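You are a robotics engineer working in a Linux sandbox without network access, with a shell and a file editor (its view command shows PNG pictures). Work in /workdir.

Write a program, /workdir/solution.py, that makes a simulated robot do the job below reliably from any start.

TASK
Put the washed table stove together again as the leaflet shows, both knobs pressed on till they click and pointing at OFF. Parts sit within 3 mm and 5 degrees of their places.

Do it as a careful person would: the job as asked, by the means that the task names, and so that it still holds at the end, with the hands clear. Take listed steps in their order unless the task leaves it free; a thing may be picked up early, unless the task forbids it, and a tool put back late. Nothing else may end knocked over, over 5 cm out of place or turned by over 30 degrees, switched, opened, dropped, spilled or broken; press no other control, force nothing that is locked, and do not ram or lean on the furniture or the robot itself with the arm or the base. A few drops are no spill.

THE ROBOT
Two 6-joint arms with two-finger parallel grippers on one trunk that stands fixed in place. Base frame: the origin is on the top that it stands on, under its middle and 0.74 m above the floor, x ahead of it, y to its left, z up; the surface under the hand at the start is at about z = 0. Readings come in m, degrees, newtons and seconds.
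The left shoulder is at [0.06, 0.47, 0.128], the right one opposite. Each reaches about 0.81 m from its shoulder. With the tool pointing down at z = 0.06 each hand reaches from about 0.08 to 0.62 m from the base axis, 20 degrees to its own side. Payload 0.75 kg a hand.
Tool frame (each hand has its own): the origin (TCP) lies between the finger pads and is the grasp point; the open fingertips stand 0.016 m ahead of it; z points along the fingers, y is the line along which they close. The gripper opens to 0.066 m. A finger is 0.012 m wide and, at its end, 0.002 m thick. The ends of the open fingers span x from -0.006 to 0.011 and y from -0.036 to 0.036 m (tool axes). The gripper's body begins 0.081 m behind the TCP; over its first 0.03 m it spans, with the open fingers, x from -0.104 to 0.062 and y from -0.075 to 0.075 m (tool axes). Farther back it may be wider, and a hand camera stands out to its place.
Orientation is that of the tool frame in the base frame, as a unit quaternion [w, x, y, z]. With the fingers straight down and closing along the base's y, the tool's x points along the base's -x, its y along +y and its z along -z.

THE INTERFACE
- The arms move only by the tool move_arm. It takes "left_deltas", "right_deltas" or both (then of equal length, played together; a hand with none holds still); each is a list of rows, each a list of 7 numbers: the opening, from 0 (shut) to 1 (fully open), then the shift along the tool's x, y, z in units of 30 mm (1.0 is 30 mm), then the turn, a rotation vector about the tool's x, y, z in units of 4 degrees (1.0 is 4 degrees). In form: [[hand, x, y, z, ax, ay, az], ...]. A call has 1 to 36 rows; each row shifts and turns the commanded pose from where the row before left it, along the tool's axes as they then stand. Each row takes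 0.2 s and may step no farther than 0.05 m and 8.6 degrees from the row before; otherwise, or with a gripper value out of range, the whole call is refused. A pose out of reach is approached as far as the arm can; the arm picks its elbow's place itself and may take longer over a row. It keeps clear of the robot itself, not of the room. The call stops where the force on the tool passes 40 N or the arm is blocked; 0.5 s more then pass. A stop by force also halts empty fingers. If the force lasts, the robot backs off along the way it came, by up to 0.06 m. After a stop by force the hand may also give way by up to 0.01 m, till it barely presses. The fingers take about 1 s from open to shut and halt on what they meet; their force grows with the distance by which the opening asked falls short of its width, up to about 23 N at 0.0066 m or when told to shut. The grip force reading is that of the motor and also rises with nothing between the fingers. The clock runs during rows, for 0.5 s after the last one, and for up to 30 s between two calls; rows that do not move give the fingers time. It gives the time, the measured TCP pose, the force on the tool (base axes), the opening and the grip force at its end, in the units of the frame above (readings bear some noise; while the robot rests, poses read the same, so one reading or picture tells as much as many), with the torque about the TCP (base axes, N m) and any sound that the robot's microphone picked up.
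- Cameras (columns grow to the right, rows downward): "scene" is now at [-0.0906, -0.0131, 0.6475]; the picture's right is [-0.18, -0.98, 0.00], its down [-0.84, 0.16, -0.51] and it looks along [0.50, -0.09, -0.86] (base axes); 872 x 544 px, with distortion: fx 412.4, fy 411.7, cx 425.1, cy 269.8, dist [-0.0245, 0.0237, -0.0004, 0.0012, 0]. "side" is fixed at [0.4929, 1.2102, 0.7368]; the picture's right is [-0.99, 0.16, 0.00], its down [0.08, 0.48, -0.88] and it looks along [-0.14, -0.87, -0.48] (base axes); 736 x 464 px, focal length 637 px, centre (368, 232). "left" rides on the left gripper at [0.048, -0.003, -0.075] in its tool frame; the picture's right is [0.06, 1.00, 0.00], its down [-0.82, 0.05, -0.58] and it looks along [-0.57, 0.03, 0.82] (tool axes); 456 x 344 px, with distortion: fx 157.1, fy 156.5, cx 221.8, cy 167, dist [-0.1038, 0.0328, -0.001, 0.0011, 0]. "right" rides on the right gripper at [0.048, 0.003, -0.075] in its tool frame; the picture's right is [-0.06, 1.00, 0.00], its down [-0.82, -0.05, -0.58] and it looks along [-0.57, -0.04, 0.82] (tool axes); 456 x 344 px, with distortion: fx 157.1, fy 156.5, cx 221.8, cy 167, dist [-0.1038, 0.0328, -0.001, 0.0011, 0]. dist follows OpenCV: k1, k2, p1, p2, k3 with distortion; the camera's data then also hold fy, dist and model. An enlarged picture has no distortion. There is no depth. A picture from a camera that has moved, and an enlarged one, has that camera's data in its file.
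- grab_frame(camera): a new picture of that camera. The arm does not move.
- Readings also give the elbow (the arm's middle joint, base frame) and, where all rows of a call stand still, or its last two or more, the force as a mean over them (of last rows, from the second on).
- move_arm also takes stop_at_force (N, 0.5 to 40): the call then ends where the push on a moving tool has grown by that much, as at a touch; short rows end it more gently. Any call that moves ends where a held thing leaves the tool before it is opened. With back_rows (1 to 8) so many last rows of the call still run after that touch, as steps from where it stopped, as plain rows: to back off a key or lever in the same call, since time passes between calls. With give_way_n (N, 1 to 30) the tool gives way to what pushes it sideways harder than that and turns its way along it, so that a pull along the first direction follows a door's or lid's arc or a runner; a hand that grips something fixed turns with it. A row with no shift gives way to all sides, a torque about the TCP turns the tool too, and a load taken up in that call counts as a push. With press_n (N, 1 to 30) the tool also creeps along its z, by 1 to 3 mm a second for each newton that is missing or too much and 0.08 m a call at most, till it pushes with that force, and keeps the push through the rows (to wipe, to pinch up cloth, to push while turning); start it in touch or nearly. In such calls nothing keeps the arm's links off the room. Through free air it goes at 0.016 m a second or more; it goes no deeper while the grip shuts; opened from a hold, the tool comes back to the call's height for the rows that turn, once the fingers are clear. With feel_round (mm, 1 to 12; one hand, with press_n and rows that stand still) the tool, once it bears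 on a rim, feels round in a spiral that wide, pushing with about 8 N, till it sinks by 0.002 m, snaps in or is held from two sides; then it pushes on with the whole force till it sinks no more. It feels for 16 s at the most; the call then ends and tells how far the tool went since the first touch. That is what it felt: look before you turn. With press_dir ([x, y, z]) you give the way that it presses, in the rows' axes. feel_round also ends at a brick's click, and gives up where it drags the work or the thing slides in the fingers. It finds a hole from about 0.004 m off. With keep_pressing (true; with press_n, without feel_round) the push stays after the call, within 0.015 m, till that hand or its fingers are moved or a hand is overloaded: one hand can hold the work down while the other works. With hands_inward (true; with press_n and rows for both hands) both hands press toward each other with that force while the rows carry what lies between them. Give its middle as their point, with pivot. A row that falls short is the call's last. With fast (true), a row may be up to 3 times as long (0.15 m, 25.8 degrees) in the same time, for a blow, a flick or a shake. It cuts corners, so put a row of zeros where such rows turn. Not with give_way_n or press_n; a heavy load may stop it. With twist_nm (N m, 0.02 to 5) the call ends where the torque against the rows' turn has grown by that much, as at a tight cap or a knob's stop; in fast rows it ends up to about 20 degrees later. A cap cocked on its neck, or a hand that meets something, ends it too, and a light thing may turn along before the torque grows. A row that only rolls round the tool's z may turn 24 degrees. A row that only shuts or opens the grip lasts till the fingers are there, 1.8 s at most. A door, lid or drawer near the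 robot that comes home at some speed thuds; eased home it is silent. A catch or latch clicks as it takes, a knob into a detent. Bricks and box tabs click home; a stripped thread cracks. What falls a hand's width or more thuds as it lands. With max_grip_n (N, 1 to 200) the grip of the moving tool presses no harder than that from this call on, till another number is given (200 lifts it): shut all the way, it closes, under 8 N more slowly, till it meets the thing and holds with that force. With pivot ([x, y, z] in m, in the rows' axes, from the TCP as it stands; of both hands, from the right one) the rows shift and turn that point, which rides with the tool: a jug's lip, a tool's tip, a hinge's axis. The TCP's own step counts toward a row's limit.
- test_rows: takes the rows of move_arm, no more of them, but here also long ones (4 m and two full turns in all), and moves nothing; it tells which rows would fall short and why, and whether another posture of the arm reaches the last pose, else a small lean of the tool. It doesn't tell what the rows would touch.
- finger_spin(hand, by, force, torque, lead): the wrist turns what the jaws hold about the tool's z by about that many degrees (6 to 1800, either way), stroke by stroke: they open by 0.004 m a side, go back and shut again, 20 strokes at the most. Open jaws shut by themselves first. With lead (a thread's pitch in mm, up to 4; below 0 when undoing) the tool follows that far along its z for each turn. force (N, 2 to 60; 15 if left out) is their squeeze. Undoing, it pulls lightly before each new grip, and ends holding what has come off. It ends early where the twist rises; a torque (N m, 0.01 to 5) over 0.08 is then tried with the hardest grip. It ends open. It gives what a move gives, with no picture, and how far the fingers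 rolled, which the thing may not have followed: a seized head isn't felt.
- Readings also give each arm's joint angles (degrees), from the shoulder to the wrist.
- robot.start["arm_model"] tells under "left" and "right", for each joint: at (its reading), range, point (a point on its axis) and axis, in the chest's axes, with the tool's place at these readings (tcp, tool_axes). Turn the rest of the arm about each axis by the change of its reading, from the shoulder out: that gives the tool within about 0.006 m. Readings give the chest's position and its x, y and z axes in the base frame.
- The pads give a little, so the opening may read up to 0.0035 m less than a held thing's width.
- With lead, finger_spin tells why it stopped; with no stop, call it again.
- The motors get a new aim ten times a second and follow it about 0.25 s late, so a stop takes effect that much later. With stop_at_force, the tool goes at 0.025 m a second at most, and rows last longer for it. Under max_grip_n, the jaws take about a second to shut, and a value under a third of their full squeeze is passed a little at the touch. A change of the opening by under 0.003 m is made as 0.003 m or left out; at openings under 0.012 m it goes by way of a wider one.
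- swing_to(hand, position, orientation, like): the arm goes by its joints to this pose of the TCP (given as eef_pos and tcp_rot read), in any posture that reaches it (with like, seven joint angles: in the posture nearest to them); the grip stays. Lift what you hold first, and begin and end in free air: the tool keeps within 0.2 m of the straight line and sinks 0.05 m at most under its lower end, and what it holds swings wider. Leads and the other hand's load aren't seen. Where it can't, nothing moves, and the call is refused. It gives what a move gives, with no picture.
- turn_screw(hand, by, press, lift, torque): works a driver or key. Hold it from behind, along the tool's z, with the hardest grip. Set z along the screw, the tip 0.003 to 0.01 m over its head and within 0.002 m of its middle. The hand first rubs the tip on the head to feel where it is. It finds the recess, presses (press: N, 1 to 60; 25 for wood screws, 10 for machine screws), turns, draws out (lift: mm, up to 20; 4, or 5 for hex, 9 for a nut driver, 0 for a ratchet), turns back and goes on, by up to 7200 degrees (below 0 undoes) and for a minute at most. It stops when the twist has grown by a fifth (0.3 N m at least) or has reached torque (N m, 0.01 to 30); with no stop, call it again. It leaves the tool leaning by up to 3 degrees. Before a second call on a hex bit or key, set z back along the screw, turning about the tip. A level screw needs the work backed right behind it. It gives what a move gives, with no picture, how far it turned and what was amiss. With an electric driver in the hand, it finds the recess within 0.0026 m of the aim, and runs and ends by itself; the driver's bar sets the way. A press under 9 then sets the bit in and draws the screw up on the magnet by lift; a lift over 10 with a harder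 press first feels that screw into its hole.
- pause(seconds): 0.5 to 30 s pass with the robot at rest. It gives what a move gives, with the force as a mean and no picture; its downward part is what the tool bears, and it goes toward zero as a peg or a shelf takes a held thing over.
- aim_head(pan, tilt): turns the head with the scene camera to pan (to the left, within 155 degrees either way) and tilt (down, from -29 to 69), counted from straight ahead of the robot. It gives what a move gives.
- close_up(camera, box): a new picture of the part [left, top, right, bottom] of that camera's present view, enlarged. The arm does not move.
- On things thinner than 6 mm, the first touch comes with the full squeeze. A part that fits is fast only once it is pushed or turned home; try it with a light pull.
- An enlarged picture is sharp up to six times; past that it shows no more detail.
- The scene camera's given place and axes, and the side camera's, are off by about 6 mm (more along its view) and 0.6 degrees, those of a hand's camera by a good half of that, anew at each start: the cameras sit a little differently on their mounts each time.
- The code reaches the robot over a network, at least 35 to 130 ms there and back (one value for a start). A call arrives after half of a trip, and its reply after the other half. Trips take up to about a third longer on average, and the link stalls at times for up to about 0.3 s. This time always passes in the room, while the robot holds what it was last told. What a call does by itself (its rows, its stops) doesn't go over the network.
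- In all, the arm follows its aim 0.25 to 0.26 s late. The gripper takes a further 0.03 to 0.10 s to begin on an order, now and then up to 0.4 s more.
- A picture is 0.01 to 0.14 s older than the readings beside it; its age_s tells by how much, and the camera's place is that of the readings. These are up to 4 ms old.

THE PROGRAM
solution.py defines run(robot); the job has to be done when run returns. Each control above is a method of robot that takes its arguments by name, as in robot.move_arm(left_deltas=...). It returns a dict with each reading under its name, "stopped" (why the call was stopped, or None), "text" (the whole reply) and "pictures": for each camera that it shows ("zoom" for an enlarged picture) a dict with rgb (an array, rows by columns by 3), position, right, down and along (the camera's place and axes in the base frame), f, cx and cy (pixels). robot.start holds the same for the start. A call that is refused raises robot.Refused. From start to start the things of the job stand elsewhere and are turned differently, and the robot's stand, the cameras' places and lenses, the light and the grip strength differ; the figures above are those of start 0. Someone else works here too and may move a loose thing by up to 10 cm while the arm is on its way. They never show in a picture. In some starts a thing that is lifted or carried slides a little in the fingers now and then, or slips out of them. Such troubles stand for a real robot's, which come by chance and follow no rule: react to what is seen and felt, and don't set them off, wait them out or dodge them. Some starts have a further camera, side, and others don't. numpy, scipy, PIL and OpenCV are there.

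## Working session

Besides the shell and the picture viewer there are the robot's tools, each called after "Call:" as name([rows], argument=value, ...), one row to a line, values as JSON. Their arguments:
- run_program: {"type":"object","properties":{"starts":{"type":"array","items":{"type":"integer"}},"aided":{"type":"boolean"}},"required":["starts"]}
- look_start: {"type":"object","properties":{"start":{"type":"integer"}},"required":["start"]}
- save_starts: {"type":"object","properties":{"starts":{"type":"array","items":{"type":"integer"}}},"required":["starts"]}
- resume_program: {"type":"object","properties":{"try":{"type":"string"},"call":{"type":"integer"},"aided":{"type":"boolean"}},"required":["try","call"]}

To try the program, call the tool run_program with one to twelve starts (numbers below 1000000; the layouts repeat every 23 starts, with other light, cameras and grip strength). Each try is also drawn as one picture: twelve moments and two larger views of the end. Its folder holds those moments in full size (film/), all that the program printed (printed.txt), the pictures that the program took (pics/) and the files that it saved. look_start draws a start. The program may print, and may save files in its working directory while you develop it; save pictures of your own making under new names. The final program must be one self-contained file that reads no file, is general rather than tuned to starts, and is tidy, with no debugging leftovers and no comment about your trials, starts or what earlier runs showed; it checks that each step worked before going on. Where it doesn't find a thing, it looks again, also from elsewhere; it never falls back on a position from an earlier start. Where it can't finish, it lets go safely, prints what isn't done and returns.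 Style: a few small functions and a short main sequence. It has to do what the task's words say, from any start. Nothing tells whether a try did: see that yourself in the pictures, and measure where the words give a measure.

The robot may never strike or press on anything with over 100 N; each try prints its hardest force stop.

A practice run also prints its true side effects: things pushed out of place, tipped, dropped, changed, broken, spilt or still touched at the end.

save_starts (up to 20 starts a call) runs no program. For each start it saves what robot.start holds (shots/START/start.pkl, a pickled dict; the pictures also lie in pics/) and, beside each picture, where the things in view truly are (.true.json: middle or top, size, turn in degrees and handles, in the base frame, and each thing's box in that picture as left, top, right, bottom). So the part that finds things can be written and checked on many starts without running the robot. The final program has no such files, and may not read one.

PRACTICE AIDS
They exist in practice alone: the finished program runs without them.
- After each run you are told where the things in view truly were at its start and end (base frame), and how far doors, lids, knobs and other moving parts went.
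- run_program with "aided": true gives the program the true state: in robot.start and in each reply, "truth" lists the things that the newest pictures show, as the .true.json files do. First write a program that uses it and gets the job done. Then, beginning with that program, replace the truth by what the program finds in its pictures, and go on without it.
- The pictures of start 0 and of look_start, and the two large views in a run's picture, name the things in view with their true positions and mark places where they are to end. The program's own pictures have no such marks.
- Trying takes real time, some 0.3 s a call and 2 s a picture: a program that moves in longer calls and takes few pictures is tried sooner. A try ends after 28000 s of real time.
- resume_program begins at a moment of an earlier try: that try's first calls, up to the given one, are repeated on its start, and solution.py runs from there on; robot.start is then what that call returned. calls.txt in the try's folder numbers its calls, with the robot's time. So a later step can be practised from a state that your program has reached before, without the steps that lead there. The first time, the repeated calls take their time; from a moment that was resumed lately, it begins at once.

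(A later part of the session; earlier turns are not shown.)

```bash
cd /workdir && cat src/50_bench.py src/60_plan.py src/70_skills.py
```

```text
# ---------------------------------------------------------------- the bench and the way through it

ROOMY, CLUTTER_HEIGHT = 25 * MM, 80 * MM
ARM_BASE = Shape(tube(0, 112, 0, 10), tube(0, 75, 0, 80), tube(0, 50, 80, 150), block((-125, 0, 30), (130, 92, 60)))
POLE = Shape(tube(0, 45, 0, 70), hull([(x - z / 4, y, z) for x in (-22, 22) for y in (-22, 22) for z in (0, 600)]))
CORNER = Shape(block((100, 700, 300), (200, 1400, 600)), block((-600, -100, 300), (1200, 200, 600)),
               block((-600, 0, 330), (1200, 100, 60)))


class Bench:
    """What is known of the table, and moves of the arms that keep clear of it all."""

    def __init__(self, robot):
        self.robot = robot
        self.head, self.arms = Head(robot), [Arm(robot, side) for side in ("left", "right")]
        self.fixtures = [(POLE, np.eye(4))] + [(ARM_BASE, shift(*arm.shoulder[:2])) for arm in self.arms]
        self.stove, self.parts, self.latest = None, [], None
        self.doubts, self.setbacks = [], []
        self.room, self.clutter = [], KDTree(np.zeros((0, 2)))

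    def put_stove(self, pose):
        self.stove = level(pose, 0)
        for part in self.parts:
            if part.seat is not None:
                part.pose = self.stove @ part.kind.seats()[part.seat]

    def open_seats(self, kind):
        taken = [part.seat for part in self.parts if part.kind.name == kind.name]
        return [seat for seat in range(len(kind.spots)) if seat not in taken]

    def loose(self, kind):
        return [part for part in self.parts if part.kind.name == kind.name and part.seat is None]

    def missing(self, kind):
        return len(self.open_seats(kind)) - len(self.loose(kind))

    def is_known(self, kind, pose):
        """Whether a loose part, or a seated one of this kind, is known to be there."""
        return any(norm((part.pose - pose)[:3, 3]) < 25 * MM for part in self.parts
                   if part.seat is None or part.kind.name == kind.name)

    def doubt(self, part):
        """How often a hand has failed to find such a part where this one seems to lie."""
        return sum(name == part.kind.name and gap(part.pose, place) < 20 for name, place in self.doubts)

    def built(self):
        """The shape of the stove with the parts that sit on it."""
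        pieces = [STOVE.placed(np.eye(4))]
        for part in self.parts:
            if part.seat is not None:
                edges, solid = part.kind.shape.placed(part.kind.seats()[part.seat])
                pieces.append((edges if part.kind.landmark else edges[:0], solid))
        return Shape(*pieces)

    def screens(self, skip=None):
        """The things that may block a view."""
        parts = [(part.kind.shape, part.pose) for part in self.parts if part is not skip]
        return [(BODY, self.stove), (STOVE, self.stove)] + parts

    def obstacles(self, skip):
        """Shapes with their poses and the margins that their uncertain places call for."""
        found = [(shape, pose, 5 * MM) for shape, pose in self.fixtures + self.room]
        if self.stove is not None:
            found.append((BODY, self.stove, -2 * MM))
            found.append((STOVE, self.stove, -2 * MM))
        return found + [(part.kind.shape, part.pose, (5 if part.seat is None else -2) * MM)
                        for part in self.parts if part is not skip]

    def free_room(self, places, skip=None):
        """How far places on the table are from the nearest known thing."""
        return np.min([shape.distance(carry(inv(pose), places + 10 * MM * UP), 0.2)
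                       for shape, pose, _ in self.obstacles(skip)], axis=0)

    def clearance(self, arm, postures, opening, skip=None, load=None):
        """For each posture the least room round the arm, round its fingers and load, and toward the clutter."""
        tips = fingers(round(opening, 3)).edges[::9, :3]
        if load is not None:
            tips = np.vstack([tips, load])
        groups = UPPER_BALLS, FOREARM_BALLS, np.vstack([HAND_BALLS, np.pad(tips, ((0, 0), (0, 1)))])
        frames = arm.origin @ np.array([arm.links(q + arm.offsets) for q in postures])
        upper, forearm, hand = (carry(frames[:, k], group[:, :3]) for k, group in enumerate(groups))
        own = norm(hand[:, :, None] - upper[:, None], axis=-1) - groups[2][:, 3:] - UPPER_BALLS[:, 3]
        points = np.concatenate([upper[:, 2:], forearm, hand], 1)
        radii = np.vstack(groups)[2:, 3]
        room = points[..., 2] + 5 * MM
        for shape, pose, margin in self.obstacles(skip):
            room = np.minimum(room, shape.distance(carry(inv(pose), points), 0.075) - margin)
        aside = self.clutter.query(points[..., :2], distance_upper_bound=0.075)[0]
        clutter = np.hypot(aside.clip(0, 1), np.maximum(points[..., 2] - CLUTTER_HEIGHT, 0)) - radii
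        body = np.minimum((room - radii)[:, radii > 0].min(1), own.min((1, 2)))
        return np.column_stack([body, room[:, radii == 0].min(1), clutter.min(1)])

    def costs(self, arm, tools, opening, skip=None, load=None):
        """How awkward each row of tool poses is for the arm; infinite where it cannot take them."""
        postures = np.array([[arm.joints_for(tool) for tool in row] for row in tools])
        fits = np.array([np.all((row > JOINT_LOW) & (row < JOINT_HIGH)) for row in postures], bool)
        costs = np.full(len(tools), np.inf)
        if fits.any():
            q = postures[fits]
            room = self.clearance(arm, q.reshape(-1, 6), opening, skip, load).reshape(len(q), -1, 3)
            tight = np.maximum(1 - room / ROOMY, 0) ** 2 @ [6, 3, 3] + np.where(room[..., :2].min(2) > 0, 0, np.inf)
            elbow = np.maximum((60 - q[..., 2]) / 20, (q[..., 2] - 139) / 4).clip(0)
            strain = elbow ** 2 + (q[..., 3] / 40) ** 2 + (q[..., 5] / 150) ** 2
            costs[fits] = (tight + strain).mean(1)
        return costs

    def route(self, arm, goal):
        """The shortest free path to the goal's joint angles, directly or by way of raised postures; else None."""
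        load = None if arm.load is None else carry(arm.hold, arm.load.kind.shape.edges[::7, :3])
        opening, ends = max(arm.width, arm.opening), (arm.joints, goal)
        places = np.array([arm.tool_at(q)[:3, 3] for q in ends])
        slack = self.clearance(arm, ends, opening, arm.load, load) - MM

        @functools.cache
        def is_free(start, end):
            postures = np.linspace(start, end, 2 * len(arm.sweep(start, end)) + 1)
            away = norm(np.array([arm.tool_at(q)[:3, 3] for q in postures])[:, None] - places, axis=2)
            needed = np.minimum((slack + 0.1 * away[..., None]).min(1), 15 * MM)
            return np.all(self.clearance(arm, postures, opening, arm.load, load) > needed)

        routes = [(ends[0], a, b, goal) for a in arm.stops(*ends) for b in arm.stops(*ends[::-1])]
        for route in sorted(routes, key=effort):
            legs = [(tuple(a), tuple(b)) for a, b in zip(route, route[1:]) if a is not b]
            if all(is_free(*leg) for leg in legs):
                return [q for leg in legs for q in arm.sweep(*leg)]
        return None

    def travel(self, arm, tool):
        path = self.route(arm, arm.joints_for(tool))
        if path is None:
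            raise Trouble(f"the {arm.side} arm has no free way")
        arm.bias = np.zeros(6)
        arm.follow(path)

    def park(self, arm):
        self.travel(arm, down(0.3, arm.shoulder[1] * 0.88, 0.36, 0))


# ---------------------------------------------------------------- planning

RELAY_COST = 5


@dataclass
class Move:
    """One arm takes a part with its tool at take (in the part's axes) and puts it at goal: a seat or the table."""
    cost: float
    part: Part
    arm: Arm
    grasp: Grasp
    take: np.ndarray
    goal: np.ndarray
    seat: int = None


def grasp_costs(bench, part, pose, turns):
    """For each arm and grasp, a row of costs with the part at this pose in so many even turns."""
    table = []
    for arm, grasp in itertools.product(bench.arms, part.kind.grasps):
        tools = [pose @ turn("z", 360 * k / turns) @ grasp.tool for k in range(turns)]
        rows = [(tool, raised(tool, part.kind.lead + 20), arm.entry(tool)) for tool in tools]
        dislike = grasp.cost + bench.setbacks.count((arm, grasp)) ** 2
        table.append(bench.costs(arm, rows, grasp.opening, part) + dislike / 2)
    return np.array(table)


def best_move(bench, part, starts, ends, goal):
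    totals, step = starts.min(1) + ends.min(1), 360 / part.kind.turns
    k = totals.argmin()
    arm, grasp = list(itertools.product(bench.arms, part.kind.grasps))[k]
    before, after = step * starts[k].argmin(), step * ends[k].argmin()
    return Move(totals[k], part, arm, grasp, turn("z", before) @ grasp.tool, goal @ turn("z", after - before))


def free_spots(bench, part, arms, most=5):
    """A few clear places on the table that are handy for these arms."""
    places = grid(np.arange(0.12, 0.56, 0.02), np.arange(-0.6, 0.61, 0.02), [0.0])
    room = np.minimum(bench.free_room(places, part), bench.clutter.query(places[:, :2])[0]) - part.kind.shape.reach
    stretch = np.max([abs(norm(places[:, :2] - arm.shoulder[:2], axis=1) - 0.35) for arm in arms], axis=0)
    clear, spots = room > 0.015, []
    for place in places[clear][np.argsort((stretch - 2 * np.minimum(room, 0.05))[clear])]:
        if len(spots) < most and all(norm(place - spot[:3, 3]) > 0.06 for spot in spots):
            spots.append(shift(*place))
    return spots


def plan(bench, part, seat):
    """The next move toward a seat: straight there, or to a spot from where it is within reach.

    A part that lies upside down is first to be tipped over, which takes a grasp that leans far back.
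    """
    turns, goal = part.kind.turns, bench.stove @ part.kind.seats()[seat]
    starts, ends = (grasp_costs(bench, part, pose, turns) for pose in (part.pose, goal))
    if part.upturned:
        ends[:] = [[0 if grasp.tool[0, 2] < -0.55 else np.inf] for grasp in part.kind.grasps] * len(bench.arms)
    moves = [best_move(bench, part, starts, ends, goal)]
    moves[0].seat = seat
    for spot in free_spots(bench, part, bench.arms) if moves[0].cost > 1.5 * RELAY_COST else []:
        for k, costs in enumerate(grasp_costs(bench, part, spot, ROUND).reshape(len(starts), turns, -1).T):
            moves.append(best_move(bench, part, starts, costs.T, spot @ turn("z", 360 * k / ROUND)))
            moves[-1].cost += (costs.min(0) + ends.min(1)).min() + RELAY_COST
    return min(moves, key=lambda move: move.cost)


def clearing_moves(bench, kind):
    """Moves that take away another part which may hem in or hide one of this kind."""
    places = [part.pose for part in (*bench.loose(kind), bench.latest) if part and part.kind.name == kind.name]
    moves = []
    for part in bench.parts:
        near = any(gap(part.pose, place) < part.kind.shape.reach / MM + 50 for place in places)
        if near and part.seat is None and part.kind.name != kind.name:
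            spots = [spot for spot in free_spots(bench, part, bench.arms, 12) if gap(spot, part.pose) > 100]
            starts, *ends = (grasp_costs(bench, part, pose, part.kind.turns) for pose in (part.pose, *spots))
            moves += [best_move(bench, part, starts, costs, spot) for costs, spot in zip(ends, spots)]
    return [move for move in moves if move.cost < np.inf]


def next_move(bench, kind):
    """Pair the loose parts of a kind with its open seats; begin with a part on the stove, else with the easiest."""
    parts, seats = bench.loose(kind), bench.open_seats(kind)
    pairings = [[plan(bench, part, seat) for part, seat in zip(parts, order)]
                for order in itertools.permutations(seats, len(parts))]
    moves = min(pairings, key=lambda moves: sum(min(move.cost, 100) for move in moves))
    moves = [move for move in moves if move.cost < np.inf]
    if all(bench.doubt(move.part) > 1 for move in moves):
        moves = clearing_moves(bench, kind) or moves
    if not moves:
        raise Trouble(f"no {kind.name} is in sight and within reach")
    return min(moves, key=lambda move: (move.part.pose[2, 3] < 0.03, move.cost))


def easiest(bench, arm, places, turns):
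    """The place and turn in which the arm can best let go of its load, as it now sits in the fingers."""
    goals = [place @ turn("z", 360 * k / turns) for place in places for k in range(turns)]
    tools = [goal @ inv(arm.hold) for goal in goals]
    rows = [(raised(tool, 3), raised(tool, arm.load.kind.lead + 20), arm.entry(tool)) for tool in tools]
    costs = bench.costs(arm, rows, min(arm.width + 14 * MM, OPEN), arm.load)
    if not np.isfinite(costs).any():
        raise Trouble(f"the {arm.load.kind.name} cannot be put there as it is held")
    return goals[costs.argmin()]


# ---------------------------------------------------------------- measuring with a hand's camera

VIEWPOINTS = (0.40, 0.21, 0, 0), (0.48, 0.18, 70, 0), (0.50, 0.19, -50, 15), (0.44, 0.23, 35, 10), (0.36, 0.22, -30, 0)


def recognise(view, kind, pose, spread):
    """Match a part near the pose; an outline that is mostly hidden counts for little.

    A knob whose turn is in doubt is tried all round; its white line tells its way.
    """
    yaws = range(0, 180, 20) if kind.shape is KNOB and spread[5] > 5 else [0]
    spread = [*spread[:5], min(spread[5], np.degrees(spread[0] * MM / kind.shape.reach)) * (kind.turns != ROUND)]
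    match = best([fit(view, kind.shape, pose @ turn("z", yaw), spread, blur) for yaw in yaws for blur in (6, 2)])
    if kind.shape is KNOB:
        ends = [match.pose, match.pose @ turn("z", 180)]
        ahead, behind = view.sample(view.colour, view.pixels(np.array(ends), POINTER)).mean((1, 2))
        if behind > 1.15 * ahead:
            match = refine(view, KNOB, ends[1], spread)
    whole = len(kind.shape.outline(view.eye(match.pose))[0])
    return replace(match, share=min(match.share, match.count / (0.6 * whole)))


def likeliest(view, kind, pose, doubts, others=()):
    """Seek a part round the pose with ever wider doubts, then round the others; later matches count for less."""
    matches = [recognise(view, kind, pose, spread) for spread in doubts]
    matches += [recognise(view, kind, other, doubts[-1]) for other in others]
    return best([replace(match, share=match.share - 0.05 * min(k, 2.5)) for k, match in enumerate(matches)])


def measure(bench, arm, part, pose, *doubts, others=()):
    """The pose of a part as the hand's camera shows it, or None."""
    kind, margin = GLOSSY.get(part.kind, part.kind), (1.5 * doubts[-1][0] + 3) * MM
    view = arm.look(surround(pose, kind.shape.reach + margin, kind.shape.high[2]), bench.screens(part))
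    match = likeliest(view, kind, pose, doubts, others)
    return match.pose if match.share > (0.25 if part is arm.load else 0.35) else None


def measure_stove(bench, view):
    """The stove's pose in this view; the known one if too little of it is in sight."""
    shape = bench.built()
    sight = len(view.outline(shape, bench.stove)[0])
    match = best([fit(view, shape, bench.stove, (side, side, 0.75, 0.3, 0.3, 0.3)) for side in (0.7, 1.1, 1.5)])
    if sight > 150 and match.share < 0.4:
        raise Trouble("the stove is not where it was")
    return match.pose if sight > 80 and match.share > 0.4 else bench.stove


def calibrate(bench, arm):
    """Learn the true pose of the arm and of its camera from a few views of the stove and the fingers over it."""
    way, mounts, sightings = bench.stove[:2, 3] - arm.shoulder[:2], [], []
    bearing = np.degrees(np.arctan2(way[1], way[0]))
    for reach, z, roll, lean in VIEWPOINTS:
        place = arm.shoulder[:2] + unit(way) * min(reach, norm(way) - 0.02)
        tool = down(*place, z, bearing, lean) @ turn("z", roll)
        if len(sightings) == 3 or bench.costs(arm, [[tool]], OPEN)[0] == np.inf:
            continue
        bench.travel(arm, tool)
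        mounts.append(arm.find_fingers())
        arm.mount = best(mounts).pose
        view = arm.look(carry(bench.stove, STOVE.edges[::20, :3]))
        guesses = view.pose @ twist(grid([0], [0], [0], *[(-4, 0, 4)] * 3)) @ inv(view.pose) @ bench.stove
        match = best([fit(view, STOVE, guess, (6, 6, 4, 2, 2, 2)) for guess in guesses])
        if match.share > 0.55:
            sightings.append((arm.joints, bench.stove @ inv(match.pose) @ view.pose))
            arm.calibrate(sightings)
    bench.park(arm)
    if len(sightings) < 2:
        raise Trouble(f"the {arm.side} camera does not show the stove")


# ---------------------------------------------------------------- picking and placing

def approach(bench, move):
    """Bring the open fingers up to the part; tells whether it lies as the move was planned."""
    arm, part, planned = move.arm, move.part, move.part.pose
    arm.grip(move.grasp.opening)
    bench.travel(arm, arm.entry(planned @ move.take))
    for near, far, distance in (((3, 3, 1, 0.5, 0.5, 4), (10, 10, 1.5, 1, 1, 12), 22),
                                ((1, 1, 0.7, 0.3, 0.3, 2), (3, 3, 2, 2, 2, 4), 9)):
        pose = measure(bench, arm, part, part.pose, near, far)
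        if pose is None:
            bench.doubts.append((part.kind.name, planned))
            raise Trouble(f"the {part.kind.name} is not where it was")
        part.pose = pose
        if gap(pose, planned) > 8 or abs(heading(inv(planned) @ pose)) > 8:
            return False
        arm.glide(backed(pose @ move.take, distance), 12)
    return True


def pick(bench, move):
    arm, part = move.arm, move.part
    tool = part.pose @ move.take
    arm.glide(backed(tool, 3), 5)
    arm.glide(tool, 5, free=False)
    if norm((arm.tool - tool)[:3, 3]) > 6 * MM:
        raise Trouble(f"the fingers do not get down to the {part.kind.name}")
    arm.grip(0)
    if abs(arm.width - move.grasp.width) > 4 * MM:
        raise Trouble(f"the fingers missed the {part.kind.name}")
    arm.load, arm.hold = part, inv(arm.tool) @ part.pose
    arm.hold[1, 3] = inv(move.take)[1, 3]
    arm.glide(raised(arm.tool, part.kind.lead + 20))
    check_hold(bench, arm, 1.5)
    arm.retreat(arm.entry(tool))


def check_hold(bench, arm, doubt=0.5):
    """Measure how the load sits in the fingers; tells whether it is tilted as before."""
    part, before, pinch = arm.load, arm.hold, shift(3 * MM, 0, 12 * MM)
    swung = [arm.tool @ pinch @ turn("y", angle) @ inv(pinch) @ before for angle in (-22, -11, 11, 22)]
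    pose = measure(bench, arm, part, arm.tool @ before, np.multiply([1, 1, 1, 0.5, 0.5, 1], doubt),
                   (3, 3, 3, 0.5, 0.5, 1), (3, 3, 3, 4, 4, 4), others=swung)
    if pose is None:
        raise Trouble(f"the {part.kind.name} is not in the fingers as it was")
    part.pose, arm.hold = pose, inv(arm.tool) @ pose
    return tilt(inv(before) @ arm.hold) < 4


def line_up(bench, arm, goal):
    """Hold the load just over the goal on the stove; gives that goal as it is seen from close by."""
    part = arm.load
    arm.glide(raised(goal @ inv(arm.hold), part.kind.lead + 18), 12)
    view = arm.look(surround(goal, 0.11, 0), [(part.kind.shape, arm.tool @ arm.hold)])
    goal = measure_stove(bench, view) @ inv(bench.stove) @ goal
    arm.glide(raised(goal @ inv(arm.hold), part.kind.lead + 8))
    return goal


def lower(arm, tool, start, end):
    """Go down from one height over the tool's pose to another; tells whether nothing stood in the way."""
    for height in np.linspace(start, end, int((start - end) / 4) + 2)[1:]:
        arm.glide(raised(tool, height), 2, free=False)
        if (arm.tool - tool)[2, 3] / MM > height + 5:
            return False
    return True


def press(arm, tool):
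    """Push harder and harder until the knob snaps on; tells whether it did."""
    for depth in range(3, 45, 3):
        if "snap" in arm.reply["text"] or arm.reply[arm.side + "_ft_force"][2] > 30:
            break
        arm.glide(raised(tool, -depth), 50, free=False)
    return "snap" in arm.reply["text"]


def feel_in(arm, goal):
    """Lower the load to the goal; where it stands on an edge, try just beside. Tells whether it went home."""
    kind = arm.load.kind
    for aside, angle in ((0, 0), *((1.3, angle) for angle in range(0, 720, 144))):
        tool = shift(*turn("z", angle)[:2, 0] * aside * MM) @ goal @ inv(arm.hold)
        arm.glide(raised(tool, kind.lead + 2))
        if lower(arm, tool, kind.lead + 2, 0.5 if kind.shape is KNOB else -2.5):
            home = kind.shape is not KNOB or press(arm, tool)
            arm.glide(tool, 50, free=False)
            return home
    return False


def let_go(arm, opening):
    arm.grip(opening)
    arm.load = None
    arm.retreat(backed(arm.tool, HOVER), 8)


def put_down(bench, arm, goal, opening):
    """Set the load down on the table."""
    part = arm.load
    bench.travel(arm, arm.entry(goal @ inv(arm.hold)))
    arm.glide(raised(goal @ inv(arm.hold), 12))
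    lower(arm, goal @ inv(arm.hold), 12, -1)
    part.pose = goal
    let_go(arm, opening)


def tip_over(bench, arm):
    """Hold an upturned load on its edge, past the vertical, just over a free spot; let it sink right side up."""
    spots = free_spots(bench, arm.load, [arm], 15)
    tools = [down(*spot[:2, 3], 0.062, yaw, 85) for spot in spots for yaw in range(0, 360, 15)]
    costs = bench.costs(arm, [(tool, raised(tool, 110)) for tool in tools], OPEN, arm.load)
    if not np.isfinite(costs).any():
        raise Trouble(f"there is no room to tip the {arm.load.kind.name} over")
    tool = tools[costs.argmin()]
    bench.travel(arm, raised(tool, 110))
    arm.glide(raised(tool, 25))
    lower(arm, tool, 25, 0)
    arm.grip(OPEN)
    arm.load = None
    arm.retreat(raised(tool, 110))


def seat(bench, move):
    """Put the load on its seat and see whether it sits there."""
    arm, part = move.arm, move.part
    for _ in range(4):
        goal = easiest(bench, arm, [move.goal], part.kind.turns)
        bench.travel(arm, arm.entry(goal @ inv(arm.hold)))
        if check_hold(bench, arm):
            goal = line_up(bench, arm, goal)
            if check_hold(bench, arm) and feel_in(arm, goal):
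                break
            arm.retreat(raised(arm.tool, part.kind.lead + 10), 5)
    else:
        raise Trouble(f"the {part.kind.name} does not go onto its seat")
    let_go(arm, move.grasp.opening)
    pose = measure(bench, arm, part, goal, (0.7, 0.7, 0.5, 0.5, 0.5, 2), (2, 2, 1, 0.5, 0.5, 2), (4, 4, 3, 4, 4, 6))
    part.pose = move.goal
    if pose is None:
        raise Trouble(f"the {part.kind.name} has left its seat")
    if np.all(np.abs(untwist(inv(goal) @ pose)) < (3, 3, 2.5, 4.5, 4.5, 4)):
        part.seat = move.seat
    else:
        part.pose = pose
```

```bash
cd /workdir && cat src/80_survey.py src/90_main.py; cat t13.py; cat trace.py
```

```text
# ---------------------------------------------------------------- the survey

CELL = np.array([0.26, 0.28])
CELLS = grid(0.34 + CELL[0] * np.arange(-1, 2), -0.07 + CELL[1] * np.arange(-2, 3))
SEARCH_ORDER = sorted(KINDS, key=lambda kind: -len(kind.shape.edges))


def patch(middle, size, step):
    """Places on the table, step millimetres apart."""
    return grid(*(np.arange(m - s / 2, m + s / 2, step * MM) for m, s in zip(middle, size)), [0.0])


def scan(view, shape, yaws, places, step, keep):
    """The best few matches of a shape that stands level on one of the places, turned by one of the yaws."""
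    found, poses = [], []
    for yaw in yaws:
        pose = shift(*places.mean(0)) @ turn("z", yaw)
        guesses = np.tile(pose, (len(places), 1, 1))
        guesses[:, :3, 3] = places
        edges = shape.outline(view.eye(pose))
        scores = view.scores(edges, pose, guesses, 0.55 * step * view.scale(pose), 60)
        found += [(scores[k], guesses[k].copy()) for k in np.argsort(-scores)[:60]]
    for _, pose in sorted(found, key=lambda item: -item[0]):
        if len(poses) < keep and all(gap(pose, other) > 20 for other in poses):
            poses.append(pose)
    return [fit(view, shape, pose, (step / 2, step / 2, 0, 0, 0, np.ptp(yaws) / len(yaws) / 2)) for pose in poses]


def find_stove(bench):
    """Find the stove by its bright body and by what is on top of it."""
    shape = bench.built()
    for place in ((0.3, -0.07), (0.3, 0.15), (0.3, -0.3)):
        view = bench.head.look(patch(place, (0.7, 0.9), 50))
        bodies = scan(view, BODY, np.arange(0, 180, 5), patch(place, (0.4, 0.5), 12), 12, 3)
        stove = best([fit(view, shape, body.pose @ turn("z", flip), (side, side, 4, 0.4, 0.4, 1))
                      for body in bodies for flip in (0, 180) for side in (4, 9)])
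        if stove.share > 0.5:
            return stove.pose
    raise Trouble("the stove is not to be seen")


def calibrate_head(bench):
    """Learn how the head's camera sits from views in which the stove must stand level in the same place."""
    stove, sightings = find_stove(bench), []
    for aside in ((0, 0), (-28, 8), (28, 8), (-24, -16), (24, -16)):
        view = bench.head.look(surround(stove, 0.21, 0.08), aside=aside)
        match = fit(view, STOVE, stove, (8, 8, 6, 0.6, 0.6, 0.6))
        if match.share > 0.5:
            sightings.append((view.pose, inv(view.pose) @ match.pose))

    def misses(x):
        bench.head.mount, bench.stove = twist(x[:6]), level(stove, 0) @ twist([*x[6:8], 0, 0, 0, x[8]])
        errors = [untwist(inv(bench.stove) @ camera @ bench.head.mount @ seen) / [0.6, 0.6, 1, 0.15, 0.15, 0.08]
                  for camera, seen in sightings]
        return np.r_[np.ravel(errors), x / [4, 4, 7, 0.4, 0.4, 0.4, 50, 50, 5]]

    misses(least_squares(misses, np.zeros(9), loss="soft_l1").x)


def find_leaflet(head):
    view = head.look(surround(shift(0.66, -0.07), 0.4, 0.25))
    return best(scan(view, LEAFLET, np.arange(-102, -77, 3), patch((0.62, -0.07), (0.3, 0.6), 10), 10, 3)).pose


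def map_room(bench, views):
    """Find the walls where the colour of wood ends, and other people's things where it is broken."""
    xs, ys = np.arange(0, 0.9, 0.005), np.arange(0.73, -0.87, -0.005)
    places = grid(xs, ys, [0.0])
    nearest, colours = norm(places[:, None, :2] - CELLS, axis=2).argmin(1), np.zeros(places.shape)
    for k, view in enumerate(views):
        colours[nearest == k] = view.sample(view.colour, view.pixels(np.eye(4), places[nearest == k])[None])[0]
    warmth = np.log((colours[:, 0] + 8) / (colours[:, 2] + 8)).reshape(len(xs), len(ys))
    i = np.argmax(np.percentile(warmth[:-3] - warmth[3:], 60, axis=1) * (xs[:-3] > 0.5))
    j = np.argmax(np.percentile(warmth[:i, :-3] - warmth[:i, 3:], 60, axis=0) * (ys[:-3] < -0.4))
    bench.room = [(LEAFLET, find_leaflet(bench.head)), (CORNER, shift(xs[i], ys[j]))]
    other = np.zeros(warmth.shape, bool)
    other[:i, :j] = np.abs(warmth[:i, :j] - np.percentile(warmth[:i, :j], 70)) > 0.27
    patches = label(binary_opening(other, np.ones((4, 4))))[0].ravel()
    known = patches[bench.free_room(places) < 0.01]
    bench.clutter = KDTree(places[(patches > 0) & ~np.isin(patches, known), :2])


def vacant(bench, shape, places):
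    """Which places are not taken by a part that is known already."""
    return np.all([norm(places[:, :2] - part.pose[:2, 3], axis=1) > 0.8 * (shape.high[0] + part.kind.shape.high[0])
                   for part in bench.parts if part.seat is None] + [np.ones(len(places))], axis=0)


def candidates(bench, kind, view, cell):
    """The likeliest poses of a part in a cell, on the table or on the stove."""
    yaws = [0] if kind.turns == ROUND else np.arange(0, 360 / kind.turns, np.degrees(6 * MM / kind.shape.reach))
    places = patch(cell, CELL, 4)
    places[BODY.distance(carry(inv(bench.stove), places + 0.03 * UP), 0.01) < 0, 2] = TOP * MM
    places = places[vacant(bench, kind.shape, places)]
    matches = scan(view, kind.shape, yaws, places, 4, 3) if len(places) else []
    return [match for match in matches if match.share > 0.3 and not bench.is_known(kind, match.pose)]


def inspect(bench, kind, camera, pose, *doubts):
    """Take a closer look at a likely part; gives how sure it is, and the part as it lies."""
    view = camera.look(surround(pose, kind.shape.reach + 0.02, kind.shape.high[2]), bench.screens())
    match = likeliest(view, kind, pose, doubts)
    if kind in UPTURNED:
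        other = likeliest(view, UPTURNED[kind], pose, doubts)
        if other.share + 0.1 > match.share:
            kind, match = UPTURNED[kind], other
    part = Part(kind, match.pose)
    return match.share - 0.15 * (bench.doubt(part) > 0), part


def accept(bench, findings):
    """Take the surest findings for the parts that are missing."""
    for share, part in sorted(findings, key=lambda finding: -finding[0]):
        if bench.missing(part.kind) and share > 0.5 and not bench.is_known(part.kind, part.pose):
            bench.parts.append(part)


def find_parts(bench, kind, camera, sights):
    """Inspect the likeliest parts of a kind that these views of cells show."""
    matches, findings = [match for view, cell in sights for match in candidates(bench, kind, view, cell)], []
    for match in sorted(matches, key=lambda match: -match.share):
        if len(findings) < bench.missing(kind) + 2 and all(gap(match.pose, part.pose) > 20 for _, part in findings):
            findings.append(inspect(bench, kind, camera, match.pose, (3, 3, 1, 0.3, 0.3, 8)))
    return findings


def find_fallen(bench, kind, pose):
    """Inspect what lies at or below the pose where a part was last known; it may lean on something."""
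    view = bench.head.look(surround(level(pose, 0), kind.shape.reach + 0.07, 0.09), bench.screens())
    random, guesses = np.random.default_rng(0), [pose]
    for z in np.linspace(0, min(pose[2, 3], 0.09), 150):
        guesses.append(level(pose, z) @ twist(random.normal(size=6) * (25, 25, 0, 15, 15, 10)))
    matches = [recognise(view, kind, guess, (8, 8, 8, 6, 6, 4)) for guess in guesses]
    match = max(matches, key=lambda match: match.share - bench.is_known(kind, match.pose))
    share, part = inspect(bench, kind, bench.head, match.pose, (2, 2, 2, 2, 2, 2))
    return share - 0.08, part


def survey(bench):
    """Find the stove, the loose parts and all that is in the way with the head's camera."""
    stove = level(find_stove(bench), 0)
    stove = fit(bench.head.look(surround(stove, 0.21, 0.08)), bench.built(), stove, (4, 4, 0.3, 0.1, 0.1, 0.5)).pose
    if gap(stove, bench.stove) > 2.5 or abs(heading(inv(bench.stove) @ stove)) > 0.7:
        bench.put_stove(stove)
    bench.parts = [part for part in bench.parts if part.seat is not None]
    views = [bench.head.look(patch(cell, CELL + 0.24, 40), bench.screens()) for cell in CELLS]
    for kind in SEARCH_ORDER:
        if bench.missing(kind):
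            findings = find_parts(bench, kind, bench.head, zip(views, CELLS))
            if bench.latest is not None and bench.latest.kind.name == kind.name:
                findings.append(find_fallen(bench, kind, bench.latest.pose))
            accept(bench, findings)
    map_room(bench, views)


def search(bench, kind):
    """Look for missing parts from other sides, cell by cell, with the hands' cameras."""
    for cell in CELLS:
        arm = bench.arms[int(cell[1] < 0)]
        tools = [down(*cell, 0.24, yaw) @ shift(x=0.2) for yaw in range(0, 360, 20)]
        costs = bench.costs(arm, [[tool] for tool in tools], OPEN)
        tool = tools[costs.argmin()]
        if bench.missing(kind) and costs.min() < 2 and bench.route(arm, arm.joints_for(tool)):
            bench.travel(arm, tool)
            view = arm.look(patch(cell, CELL + 0.2, 40), bench.screens())
            accept(bench, find_parts(bench, kind, arm, [(view, cell)]))
            bench.park(arm)


# ---------------------------------------------------------------- the job

def unload(bench, arm):
    """Set down what the hand holds: on a free spot if it gets there, else right below."""
    opening = arm.width + 14 * MM
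    try:
        put_down(bench, arm, easiest(bench, arm, free_spots(bench, arm.load, [arm]), ROUND), opening)
    except Trouble:
        if arm.load is not None and arm.width > 1 * MM:
            lower(arm, arm.tool, 0, -arm.tool[2, 3] / MM)
            let_go(arm, opening)
        raise


def withdraw(bench):
    """Bring both hands back up and out of the way, empty."""
    for arm in bench.arms:
        if arm.load is not None and arm.width < 1 * MM:
            arm.load.pose, arm.load = arm.tool @ arm.hold, None
        if arm.load is None:
            arm.grip(max(arm.opening, arm.width + 12 * MM))
        if arm.tool[2, 3] < CRUISE + 0.04:
            arm.retreat(arm.entry(arm.tool), 10)
        arm.anchor()
        if arm.load is not None:
            unload(bench, arm)
        arm.grip(OPEN)
        bench.park(arm)


def carry_out(bench, move):
    """Make the move; if it fails, its grasp is liked less from then on."""
    bench.latest = move.part
    bench.setbacks.append((move.arm, move.grasp))
    if approach(bench, move):
        pick(bench, move)
        if move.seat is None:
            put_down(bench, move.arm, move.goal, move.grasp.opening)
        elif move.part.upturned:
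            tip_over(bench, move.arm)
            raise Trouble(f"the {move.part.kind.name} had to be tipped over")
        else:
            seat(bench, move)
    bench.setbacks.pop()
    move.arm.retreat(move.arm.entry(move.arm.tool, 0))
    bench.park(move.arm)


def advance(bench, kind):
    """Make the next move that a kind of part calls for."""
    if bench.missing(kind):
        search(bench, kind)
    move = next_move(bench, kind)
    carry_out(bench, move)
    if move.part.kind.name != kind.name:
        raise Trouble(f"the {move.part.kind.name} was in the way")


def assemble(bench, kind):
    """Put all parts of a kind on their seats; after a mishap, look at the whole table anew."""
    mishap = bench.missing(kind) > 0
    for _ in range(15):
        try:
            if mishap:
                withdraw(bench)
                survey(bench)
            if bench.open_seats(kind):
                advance(bench, kind)
            mishap = False
        except (Trouble, bench.robot.Refused) as trouble:
            print(f"Looking again: {trouble}.")
            mishap = True
        if not mishap and not bench.open_seats(kind):
            return
    raise Trouble(f"the {kind.name} could not be put on")


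def run(robot):
    bench = Bench(robot)
    try:
        withdraw(bench)
        calibrate_head(bench)
        survey(bench)
        for arm in bench.arms:
            calibrate(bench, arm)
        for kind in KINDS:
            assemble(bench, kind)
        print("The stove is put together.")
    except (Trouble, robot.Refused) as trouble:
        print(f"Stopped: {trouble}. Not put on:", ", ".join(kind.name for kind in KINDS if bench.open_seats(kind)))
        with contextlib.suppress(Trouble, robot.Refused):
            withdraw(bench)
_tip=tip_over
def tip_over(bench,arm):
    part=arm.load; _tip(bench,arm); P=arm.tool; bench.park(arm); bench.head.look(patch(P[:2,3],(0.4,0.4),40))
    note('TIPPED',part.kind.name,np.round(P[:2,3]*1000),[(t['centre'],t['tilt']) for t in ROB[0].truth if t['name']==part.kind.name])
def main(robot):
    bench=Bench(robot); withdraw(bench); calibrate_head(bench); survey(bench)
    for arm in bench.arms: calibrate(bench,arm)
    kind=KINDS[3+int(abs(bench.stove[0,3])*1e7)%2]; part=bench.loose(kind)[0]
    try:
      for _ in range(3):
        part.kind=UPTURNED[kind]; move=next_move(bench,kind); part.kind=kind
        if move.seat is None: break
        if approach(bench,move):
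            pick(bench,move); tip_over(bench,move.arm); note('FLIPPED',kind.name); break
    except Trouble as e: note('test skip',e)
    part.kind=kind; withdraw(bench); survey(bench)
    for kind in KINDS: assemble(bench,kind)
    note('DONE')
# dev only: logging wrappers
import sys
LOG=[]; ROB=[None]; STATES={}; TRACK=[]; VERBOSE=False
def now(): return len(ROB[0].log)-1
def note(*a): print(f"[{now()}]",*a,flush=True)
_fit=fit; _View=View.__init__
def _init(self,picture,*a,**k):
    _View(self,picture,*a,**k); self.n=now()
View.__init__=_init
ALL=KINDS+list(UPTURNED.values())
def shape_name(shape):
    for k in ALL:
        if k.shape is shape: return k.name
    return {id(STOVE):'stove',id(BODY):'body',id(LEAFLET):'leaflet'}.get(id(shape),'fingers')
def versus(name,pose):
    T=[t for t in ROB[0].truth if t['name']==name]
    if not T: return ''
    t=min(T,key=lambda t:norm(t['centre'][:2]-pose[:2,3])); k=[k for k in KINDS if k.name==name][0]
    c=carry(pose,np.array([[0,0,t['size'][2]/2]]))[0]
    return f"err {(c-t['centre'])*1000} tilt {tilt(pose):.1f}/{t['tilt']}"+(f" yaw {wrap(heading(pose)-t['yaw'],360/k.turns):.1f}" if k.turns<5 else '')
def fit(view,shape,pose,spread,*a):
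    m=_fit(view,shape,pose,spread,*a); caller=sys._getframe(1).f_code.co_name; up=sys._getframe(2).f_code.co_name
    if {'scan','recognise','find_stove','find_fingers','calibrate'}&{caller,up}: return m
    name='fingers' if caller=='find_fingers' else 'stove'; LOG.append((view.n,name,view.pose.copy(),pose,m.pose,m.share,m.count,spread))
    note('  fit',name,f'{m.share:.2f} {m.count}',untwist(inv(pose)@m.pose),'at',np.round(m.pose[:3,3]*1000).astype(int),f'{heading(m.pose):.1f}')
    return m
_recognise=recognise; _measure=measure; SHARES=[]
def recognise(view,kind,pose,spread):
    m=_recognise(view,kind,pose,spread)
    if spread[0]==8: return m
    LOG.append((view.n,kind.name+'^'*(kind in UPTURNED.values()),view.pose.copy(),pose,m.pose,m.share,m.count,spread)); SHARES.append(m)
    if 'inspect' in [sys._getframe(k).f_code.co_name for k in (2,3)]: note('  see',kind.name+'^'*(kind in UPTURNED.values()),f'{m.share:.2f} {m.count}','at',np.round(m.pose[:3,3]*1000).astype(int),versus(kind.name,m.pose))
    return m
def measure(bench,arm,part,pose,*doubts,**kw):
    SHARES.clear(); p=_measure(bench,arm,part,pose,*doubts,**kw); q=pose if p is None else p; who=sys._getframe(1).f_code.co_name
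    d=untwist(inv(arm.tool)@q@inv(pose)@arm.tool) if who=='check_hold' else untwist(inv(pose)@q)
    note(' ',{'seat':'rest','check_hold':'hold'}.get(who,who),part.kind.name,'/'.join(f'{m.share:.2f}'+'*'*(m.pose is p) for m in SHARES),d,'at',np.round(q[:3,3]*1000).astype(int),versus(part.kind.name,q),'FAILED' if p is None else '')
    return p
_ff=Arm.find_fingers; _cal=Arm.calibrate
def ff(self):
    g=_ff(self); c,m=g.share,g.pose; LOG.append((now(),'fingers',self.tool@self.mount,self.tool,self.tool@self.mount@inv(m),c,0,None))
    note('  fingers',f'{c:.2f}',untwist(self.mount@inv(m))); return g
def cal(self,S):
    _cal(self,S); note('  calib',self.side,len(S),self.offsets,untwist(self.origin),'res',np.abs(untwist(np.array([self.mount@inv(c)@self.tool_at(q) for q,c in S]))).max(0))
Arm.find_fingers=ff; Arm.calibrate=cal
_lower=lower
def lower(arm,tool,start,end):
    ok=_lower(arm,tool,start,end)
    if not ok: note('  blocked',arm.load.kind.name,(arm.tool-tool)[:3,3]*1000)
    return ok
ARM_KEYS=('offsets','origin','bias','way','opening','hold','command','mount')
def state(b):
    return dict(stove=b.stove,parts=[(ALL.index(p.kind),p.pose,p.seat) for p in b.parts],head=b.head.mount,room=[p for _,p in b.room],clutter=b.clutter.data,
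      arms=[dict({k:getattr(a,k) for k in ARM_KEYS},load=None if a.load is None else b.parts.index(a.load)) for a in b.arms])
def restore(b,st):
    b.stove=st['stove']; b.parts=[Part(ALL[k],p,s) for k,p,s in st['parts']]; b.head.mount=st['head']
    b.room=list(zip((LEAFLET,CORNER),st['room'])); b.clutter=KDTree(st['clutter'])
    for a,d in zip(b.arms,st['arms']):
        for k,v in d.items(): setattr(a,k,(None if v is None else b.parts[v]) if k=='load' else v)
_follow=Arm.follow
def follow(self,path,free=True):
    q0,b0,w0=self.joints,self.bias,self.way
    try: _follow(self,path,free)
    finally:
        TRACK.append(dict(n=now(),side=self.side,q0=q0,goal=path[-1],q=self.joints,cmd=self.command,bias=b0,way0=w0,way=self.way,free=free,load=self.load and self.load.kind.name,path=np.array(path)))
        if VERBOSE or not free: note('    move',len(path),(self.tool-self.tool_at(path[-1]))[:3,3]*1000,'F',np.array(self.reply[self.side+'_ft_force']),f'w {self.width*1000:.1f}')
Arm.follow=follow
_next_move=next_move; _survey=survey; _carry_out=carry_out
def next_move(b,kind):
    STATES[now()]=state(b); t=time.process_time(); m=_next_move(b,kind)
    note('====',m.part.kind.name+'^'*m.part.upturned,m.arm.side,f'cost {m.cost:.1f} grasp',m.part.kind.grasps.index(m.grasp),'seat',m.seat,'from',np.round(m.part.pose[:3,3]*1000),f'cpu {time.process_time()-t:.1f}'); return m
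def survey(b,*a):
    t=time.process_time(); _survey(b,*a); STATES[now()]=state(b)
    note('SURVEY missing',[k.name for k in KINDS if b.missing(k)],'corner',b.room[1][1][:2,3]*1000,f'cpu {time.process_time()-t:.0f}')
_run=run
def run(robot):
    robot=ROB[0]=Rec(robot); t=time.time()
    try: (globals().get('main') or _run)(robot)
    except Exception: traceback.print_exc(file=sys.stdout)
    finally: robot.save(fits=LOG,states=STATES,track=TRACK); note(f'END real {time.time()-t:.0f} cpu {time.process_time():.0f}'); print('\n'*3000)
```

```bash
cd /workdir && grep -v '^$' runs/026_start129/printed.txt | grep -E '====|Looking|!!|FAILED|blocked|Stopped|SURVEY|TIPPED|FLIPPED|END|rest' | cut -c1-200
```

```text
[112] SURVEY missing [] corner [ 775.0 -790.0] cpu 52
[132] ==== large flame cap^ left cost 6.2 grasp 7 seat 0 from [ 484.0  283.0    0.0] cpu 0.6
[241] SURVEY missing [] corner [ 775.0 -785.0] cpu 50
[241] ==== drip dish left cost 1.8 grasp 0 seat 1 from [249.0 126.0  -0.0] cpu 0.7
[266]   blocked drip dish [ 0.9 -1.7  4.1]
[277]   rest drip dish 0.76*/0.76/0.76 [-0.8 -0.1  0.4 -0.1  0.1  0.0] at [ 191 -185   59] err [ 0.7  1.0 -0.6] tilt 0.3/0 
[279] ==== drip dish right cost 1.9 grasp 0 seat 0 from [ 180.0 -613.0   -0.0] cpu 0.1
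[308]   rest drip dish 0.72*/0.72/0.72 [ 0.1 -1.1  0.1  0.0  0.2  0.0] at [ 375 -217   60] err [ 0.6 -1.7  0.4] tilt 0.4/0 
[310] ==== large burner crown left cost 6.9 grasp 0 seat None from [ 353.0  265.0    0.0] cpu 2.8
[332] ==== large burner crown right cost 1.0 grasp 1 seat 0 from [ 180.0  120.0    0.0] cpu 0.6
[359]   rest large burner crown 0.58*/0.58/0.59 [-1.2  0.5  0.1  0.4 -0.0  0.0] at [ 373 -216   70] err [-0.1 -1.6  0.2] tilt 0.7/0 
[361] ==== small burner crown right cost 1.1 grasp 5 seat 0 from [ 245.0 -445.0    0.0] cpu 0.7
[388]   rest small burner crown 0.82*/0.82/0.83 [ 0.4  0.7  0.4 -0.0  0.1  0.0] at [ 190 -183   71] err [ 0.7  1.4  1.0] tilt 0.2/0 
[390] ==== large flame cap left cost 8.0 grasp 0 seat None from [ 484.0  283.0    0.0] cpu 2.7
[402] !! [] stopped in row 8 (left hand): the held thing left the tool; the commanded pose is now the measured one
Looking again: the left arm was held up (stopped in row 8 (left hand): the held thing left the tool; the commanded pose is now the measured one).
[487] SURVEY missing [] corner [ 775.0 -790.0] cpu 57
[487] ==== large flame cap^ left cost 3.5 grasp 7 seat 0 from [ 503.0  349.0    0.0] cpu 0.5
[491] !! [] stopped in row 8 (left hand): the force on the tool passed its limit at 52 N (the readings are from after the stop); the commanded pose is now the measured one
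Looking again: the left arm was held up (stopped in row 8 (left hand): the force on the tool passed its limit at 52 N (the readings are from after the stop); the commanded pose is now the measured one
[576] SURVEY missing [] corner [ 775.0 -790.0] cpu 47
[576] ==== large flame cap^ left cost 4.0 grasp 7 seat 0 from [ 503.0  349.0    0.0] cpu 0.5
[580] !! [] stopped in row 8 (left hand): the force on the tool passed its limit at 51 N (the readings are from after the stop); the commanded pose is now the measured one
Looking again: the left arm was held up (stopped in row 8 (left hand): the force on the tool passed its limit at 51 N (the readings are from after the stop); the commanded pose is now the measured one
[665] SURVEY missing [] corner [ 775.0 -790.0] cpu 53
[665] ==== large flame cap^ left cost 5.5 grasp 7 seat 0 from [ 503.0  349.0    0.0] cpu 0.5
[669] !! [] stopped in row 8 (left hand): the force on the tool passed its limit at 51 N (the readings are from after the stop); the commanded pose is now the measured one
Looking again: the left arm was held up (stopped in row 8 (left hand): the force on the tool passed its limit at 51 N (the readings are from after the stop); the commanded pose is now the measured one
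[754] SURVEY missing [] corner [ 775.0 -790.0] cpu 52
[754] ==== large flame cap^ left cost 8.0 grasp 7 seat 0 from [ 503.0  349.0    0.0] cpu 2.4
[758] !! [] stopped in row 8 (left hand): the force on the tool passed its limit at 45 N (the readings are from after the stop); the commanded pose is now the measured one
Looking again: the left arm was held up (stopped in row 8 (left hand): the force on the tool passed its limit at 45 N (the readings are from after the stop); the commanded pose is now the measured one
[843] SURVEY missing [] corner [ 775.0 -790.0] cpu 51
[843] ==== large flame cap^ left cost 11.3 grasp 1 seat None from [ 503.0  349.0    0.0] cpu 2.3
[847] !! [] stopped in row 8 (left hand): the force on the tool passed its limit at 43 N (the readings are from after the stop); the commanded pose is now the measured one
Looking again: the left arm was held up (stopped in row 8 (left hand): the force on the tool passed its limit at 43 N (the readings are from after the stop); the commanded pose is now the measured one
[932] SURVEY missing [] corner [ 775.0 -790.0] cpu 52
[932] ==== large flame cap^ left cost 11.3 grasp 5 seat None from [ 505.0  344.0    0.0] cpu 2.6
[954] ==== large flame cap^ right cost 4.6 grasp 7 seat 0 from [ 120.0   80.0    0.0] cpu 0.7
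[981] TIPPED large flame cap [ 241.0 -541.0] [([0.239, -0.562, 0.005], 0)]
Looking again: the large flame cap had to be tipped over.
[1065] SURVEY missing [] corner [ 775.0 -790.0] cpu 57
[1065] ==== large flame cap right cost 1.4 grasp 5 seat 0 from [ 240.0 -562.0    0.0] cpu 0.6
[1091]   rest large flame cap 0.99*/0.99/0.99 [-0.4 -0.0 -0.1  0.1  0.0 -0.0] at [ 373 -216   87] err [ 0.6 -1.3  0.4] tilt 0.3/0 
[1093] ==== small flame cap right cost 1.0 grasp 0 seat 0 from [ 574.0 -487.0    0.0] cpu 0.6
[1119]   rest small flame cap 0.85*/0.84/0.92 [ 1.0 -0.8  0.3 -0.2 -0.1  0.0] at [ 190 -182   88] err [ 0.4  1.6  0.6] tilt 0.2/0 
[1121] ==== pan stand right cost 0.8 grasp 3 seat 0 from [ 376.0 -537.0   -1.0] cpu 1.4
[1147]   rest pan stand 0.78*/0.78/0.79 [-0.4  0.5  0.5  0.1 -0.2 -0.1] at [ 373 -215   61] err [-0.7 -1.2  0.0] tilt 0.3/0 yaw -0.3 
[1149] ==== pan stand left cost 3.1 grasp 5 seat 1 from [460.0 144.0  -0.0] cpu 0.1
[1175]   rest pan stand 0.70*/0.70/0.70 [ 1.4 -0.1 -0.4  0.1 -0.3 -0.0] at [ 190 -185   60] err [ 0.5 -0.1 -0.4] tilt 0.2/0 yaw -0.1 
[1177] ==== knob bezel right cost 1.7 grasp 0 seat 0 from [ 414.0 -662.0   -0.0] cpu 3.2
[1184] ==== knob bezel right cost 1.5 grasp 0 seat 0 from [ 406.0 -664.0    2.0] cpu 3.1
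[1206]   blocked knob bezel [ 1.3 -0.5  9.5]
[1210]   blocked knob bezel [-1.0  1.5  9.3]
[1214]   blocked knob bezel [ 0.0  1.6  9.3]
[1218]   blocked knob bezel [ 1.9  0.7  9.3]
[1222]   blocked knob bezel [ 0.2  1.1  8.6]
[1231]   rest knob bezel 0.89*/0.89/0.90 [ 0.1  0.7  0.4  0.2 -0.0 -0.0] at [396 -89  60] err [ 2.2 -1.1  0.6] tilt 0.3/0 
[1233] ==== knob bezel left cost 2.2 grasp 0 seat 1 from [225.0 281.0  -1.0] cpu 0.9
[1255]   blocked knob bezel [-1.7 -1.1  8.7]
[1264]   rest knob bezel 0.93*/0.93/0.93 [ 0.9  0.5 -0.2  0.1  0.2  0.0] at [211 -58  60] err [ 0.5  0.8  0.9] tilt 0.4/0 
[1266] ==== stove knob right cost 1.7 grasp 29 seat 1 from [ 501.0 -709.0   -0.0] cpu 13.0
[1271] ==== stove knob right cost 1.7 grasp 29 seat 1 from [ 491.0 -712.0    0.0] cpu 13.0
[1299] !! ['heard: snap'] None
[1303]   rest stove knob 0.67*/0.72/0.71 [ 0.5 -0.1 -0.6 -0.2  0.2 -0.9] at [213 -58  69] err [ 2.7  1.1  0.2] tilt 0.2/0 yaw -0.1 
Looking again: no stove knob is in sight and within reach.
[1359] SURVEY missing [] corner [ 775.0 -790.0] cpu 21
[1359] ==== stove knob left cost 6.0 grasp 3 seat 0 from [660.0  99.0  -0.0] cpu 0.1
[1381]   blocked stove knob [ 0.6 -1.8  9.9]
[1383]   blocked stove knob [-0.1 -2.3 17.8]
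[1395] !! ['heard: snap'] None
[1399]   rest stove knob 0.70/0.78*/0.77 [-0.1  0.6  0.7  0.3 -0.1  0.7] at [394 -89  71] err [ 0.4  0.3  1.9] tilt 0.5/0 yaw -0.4 
[1400] END real 4084 cpu 674
```

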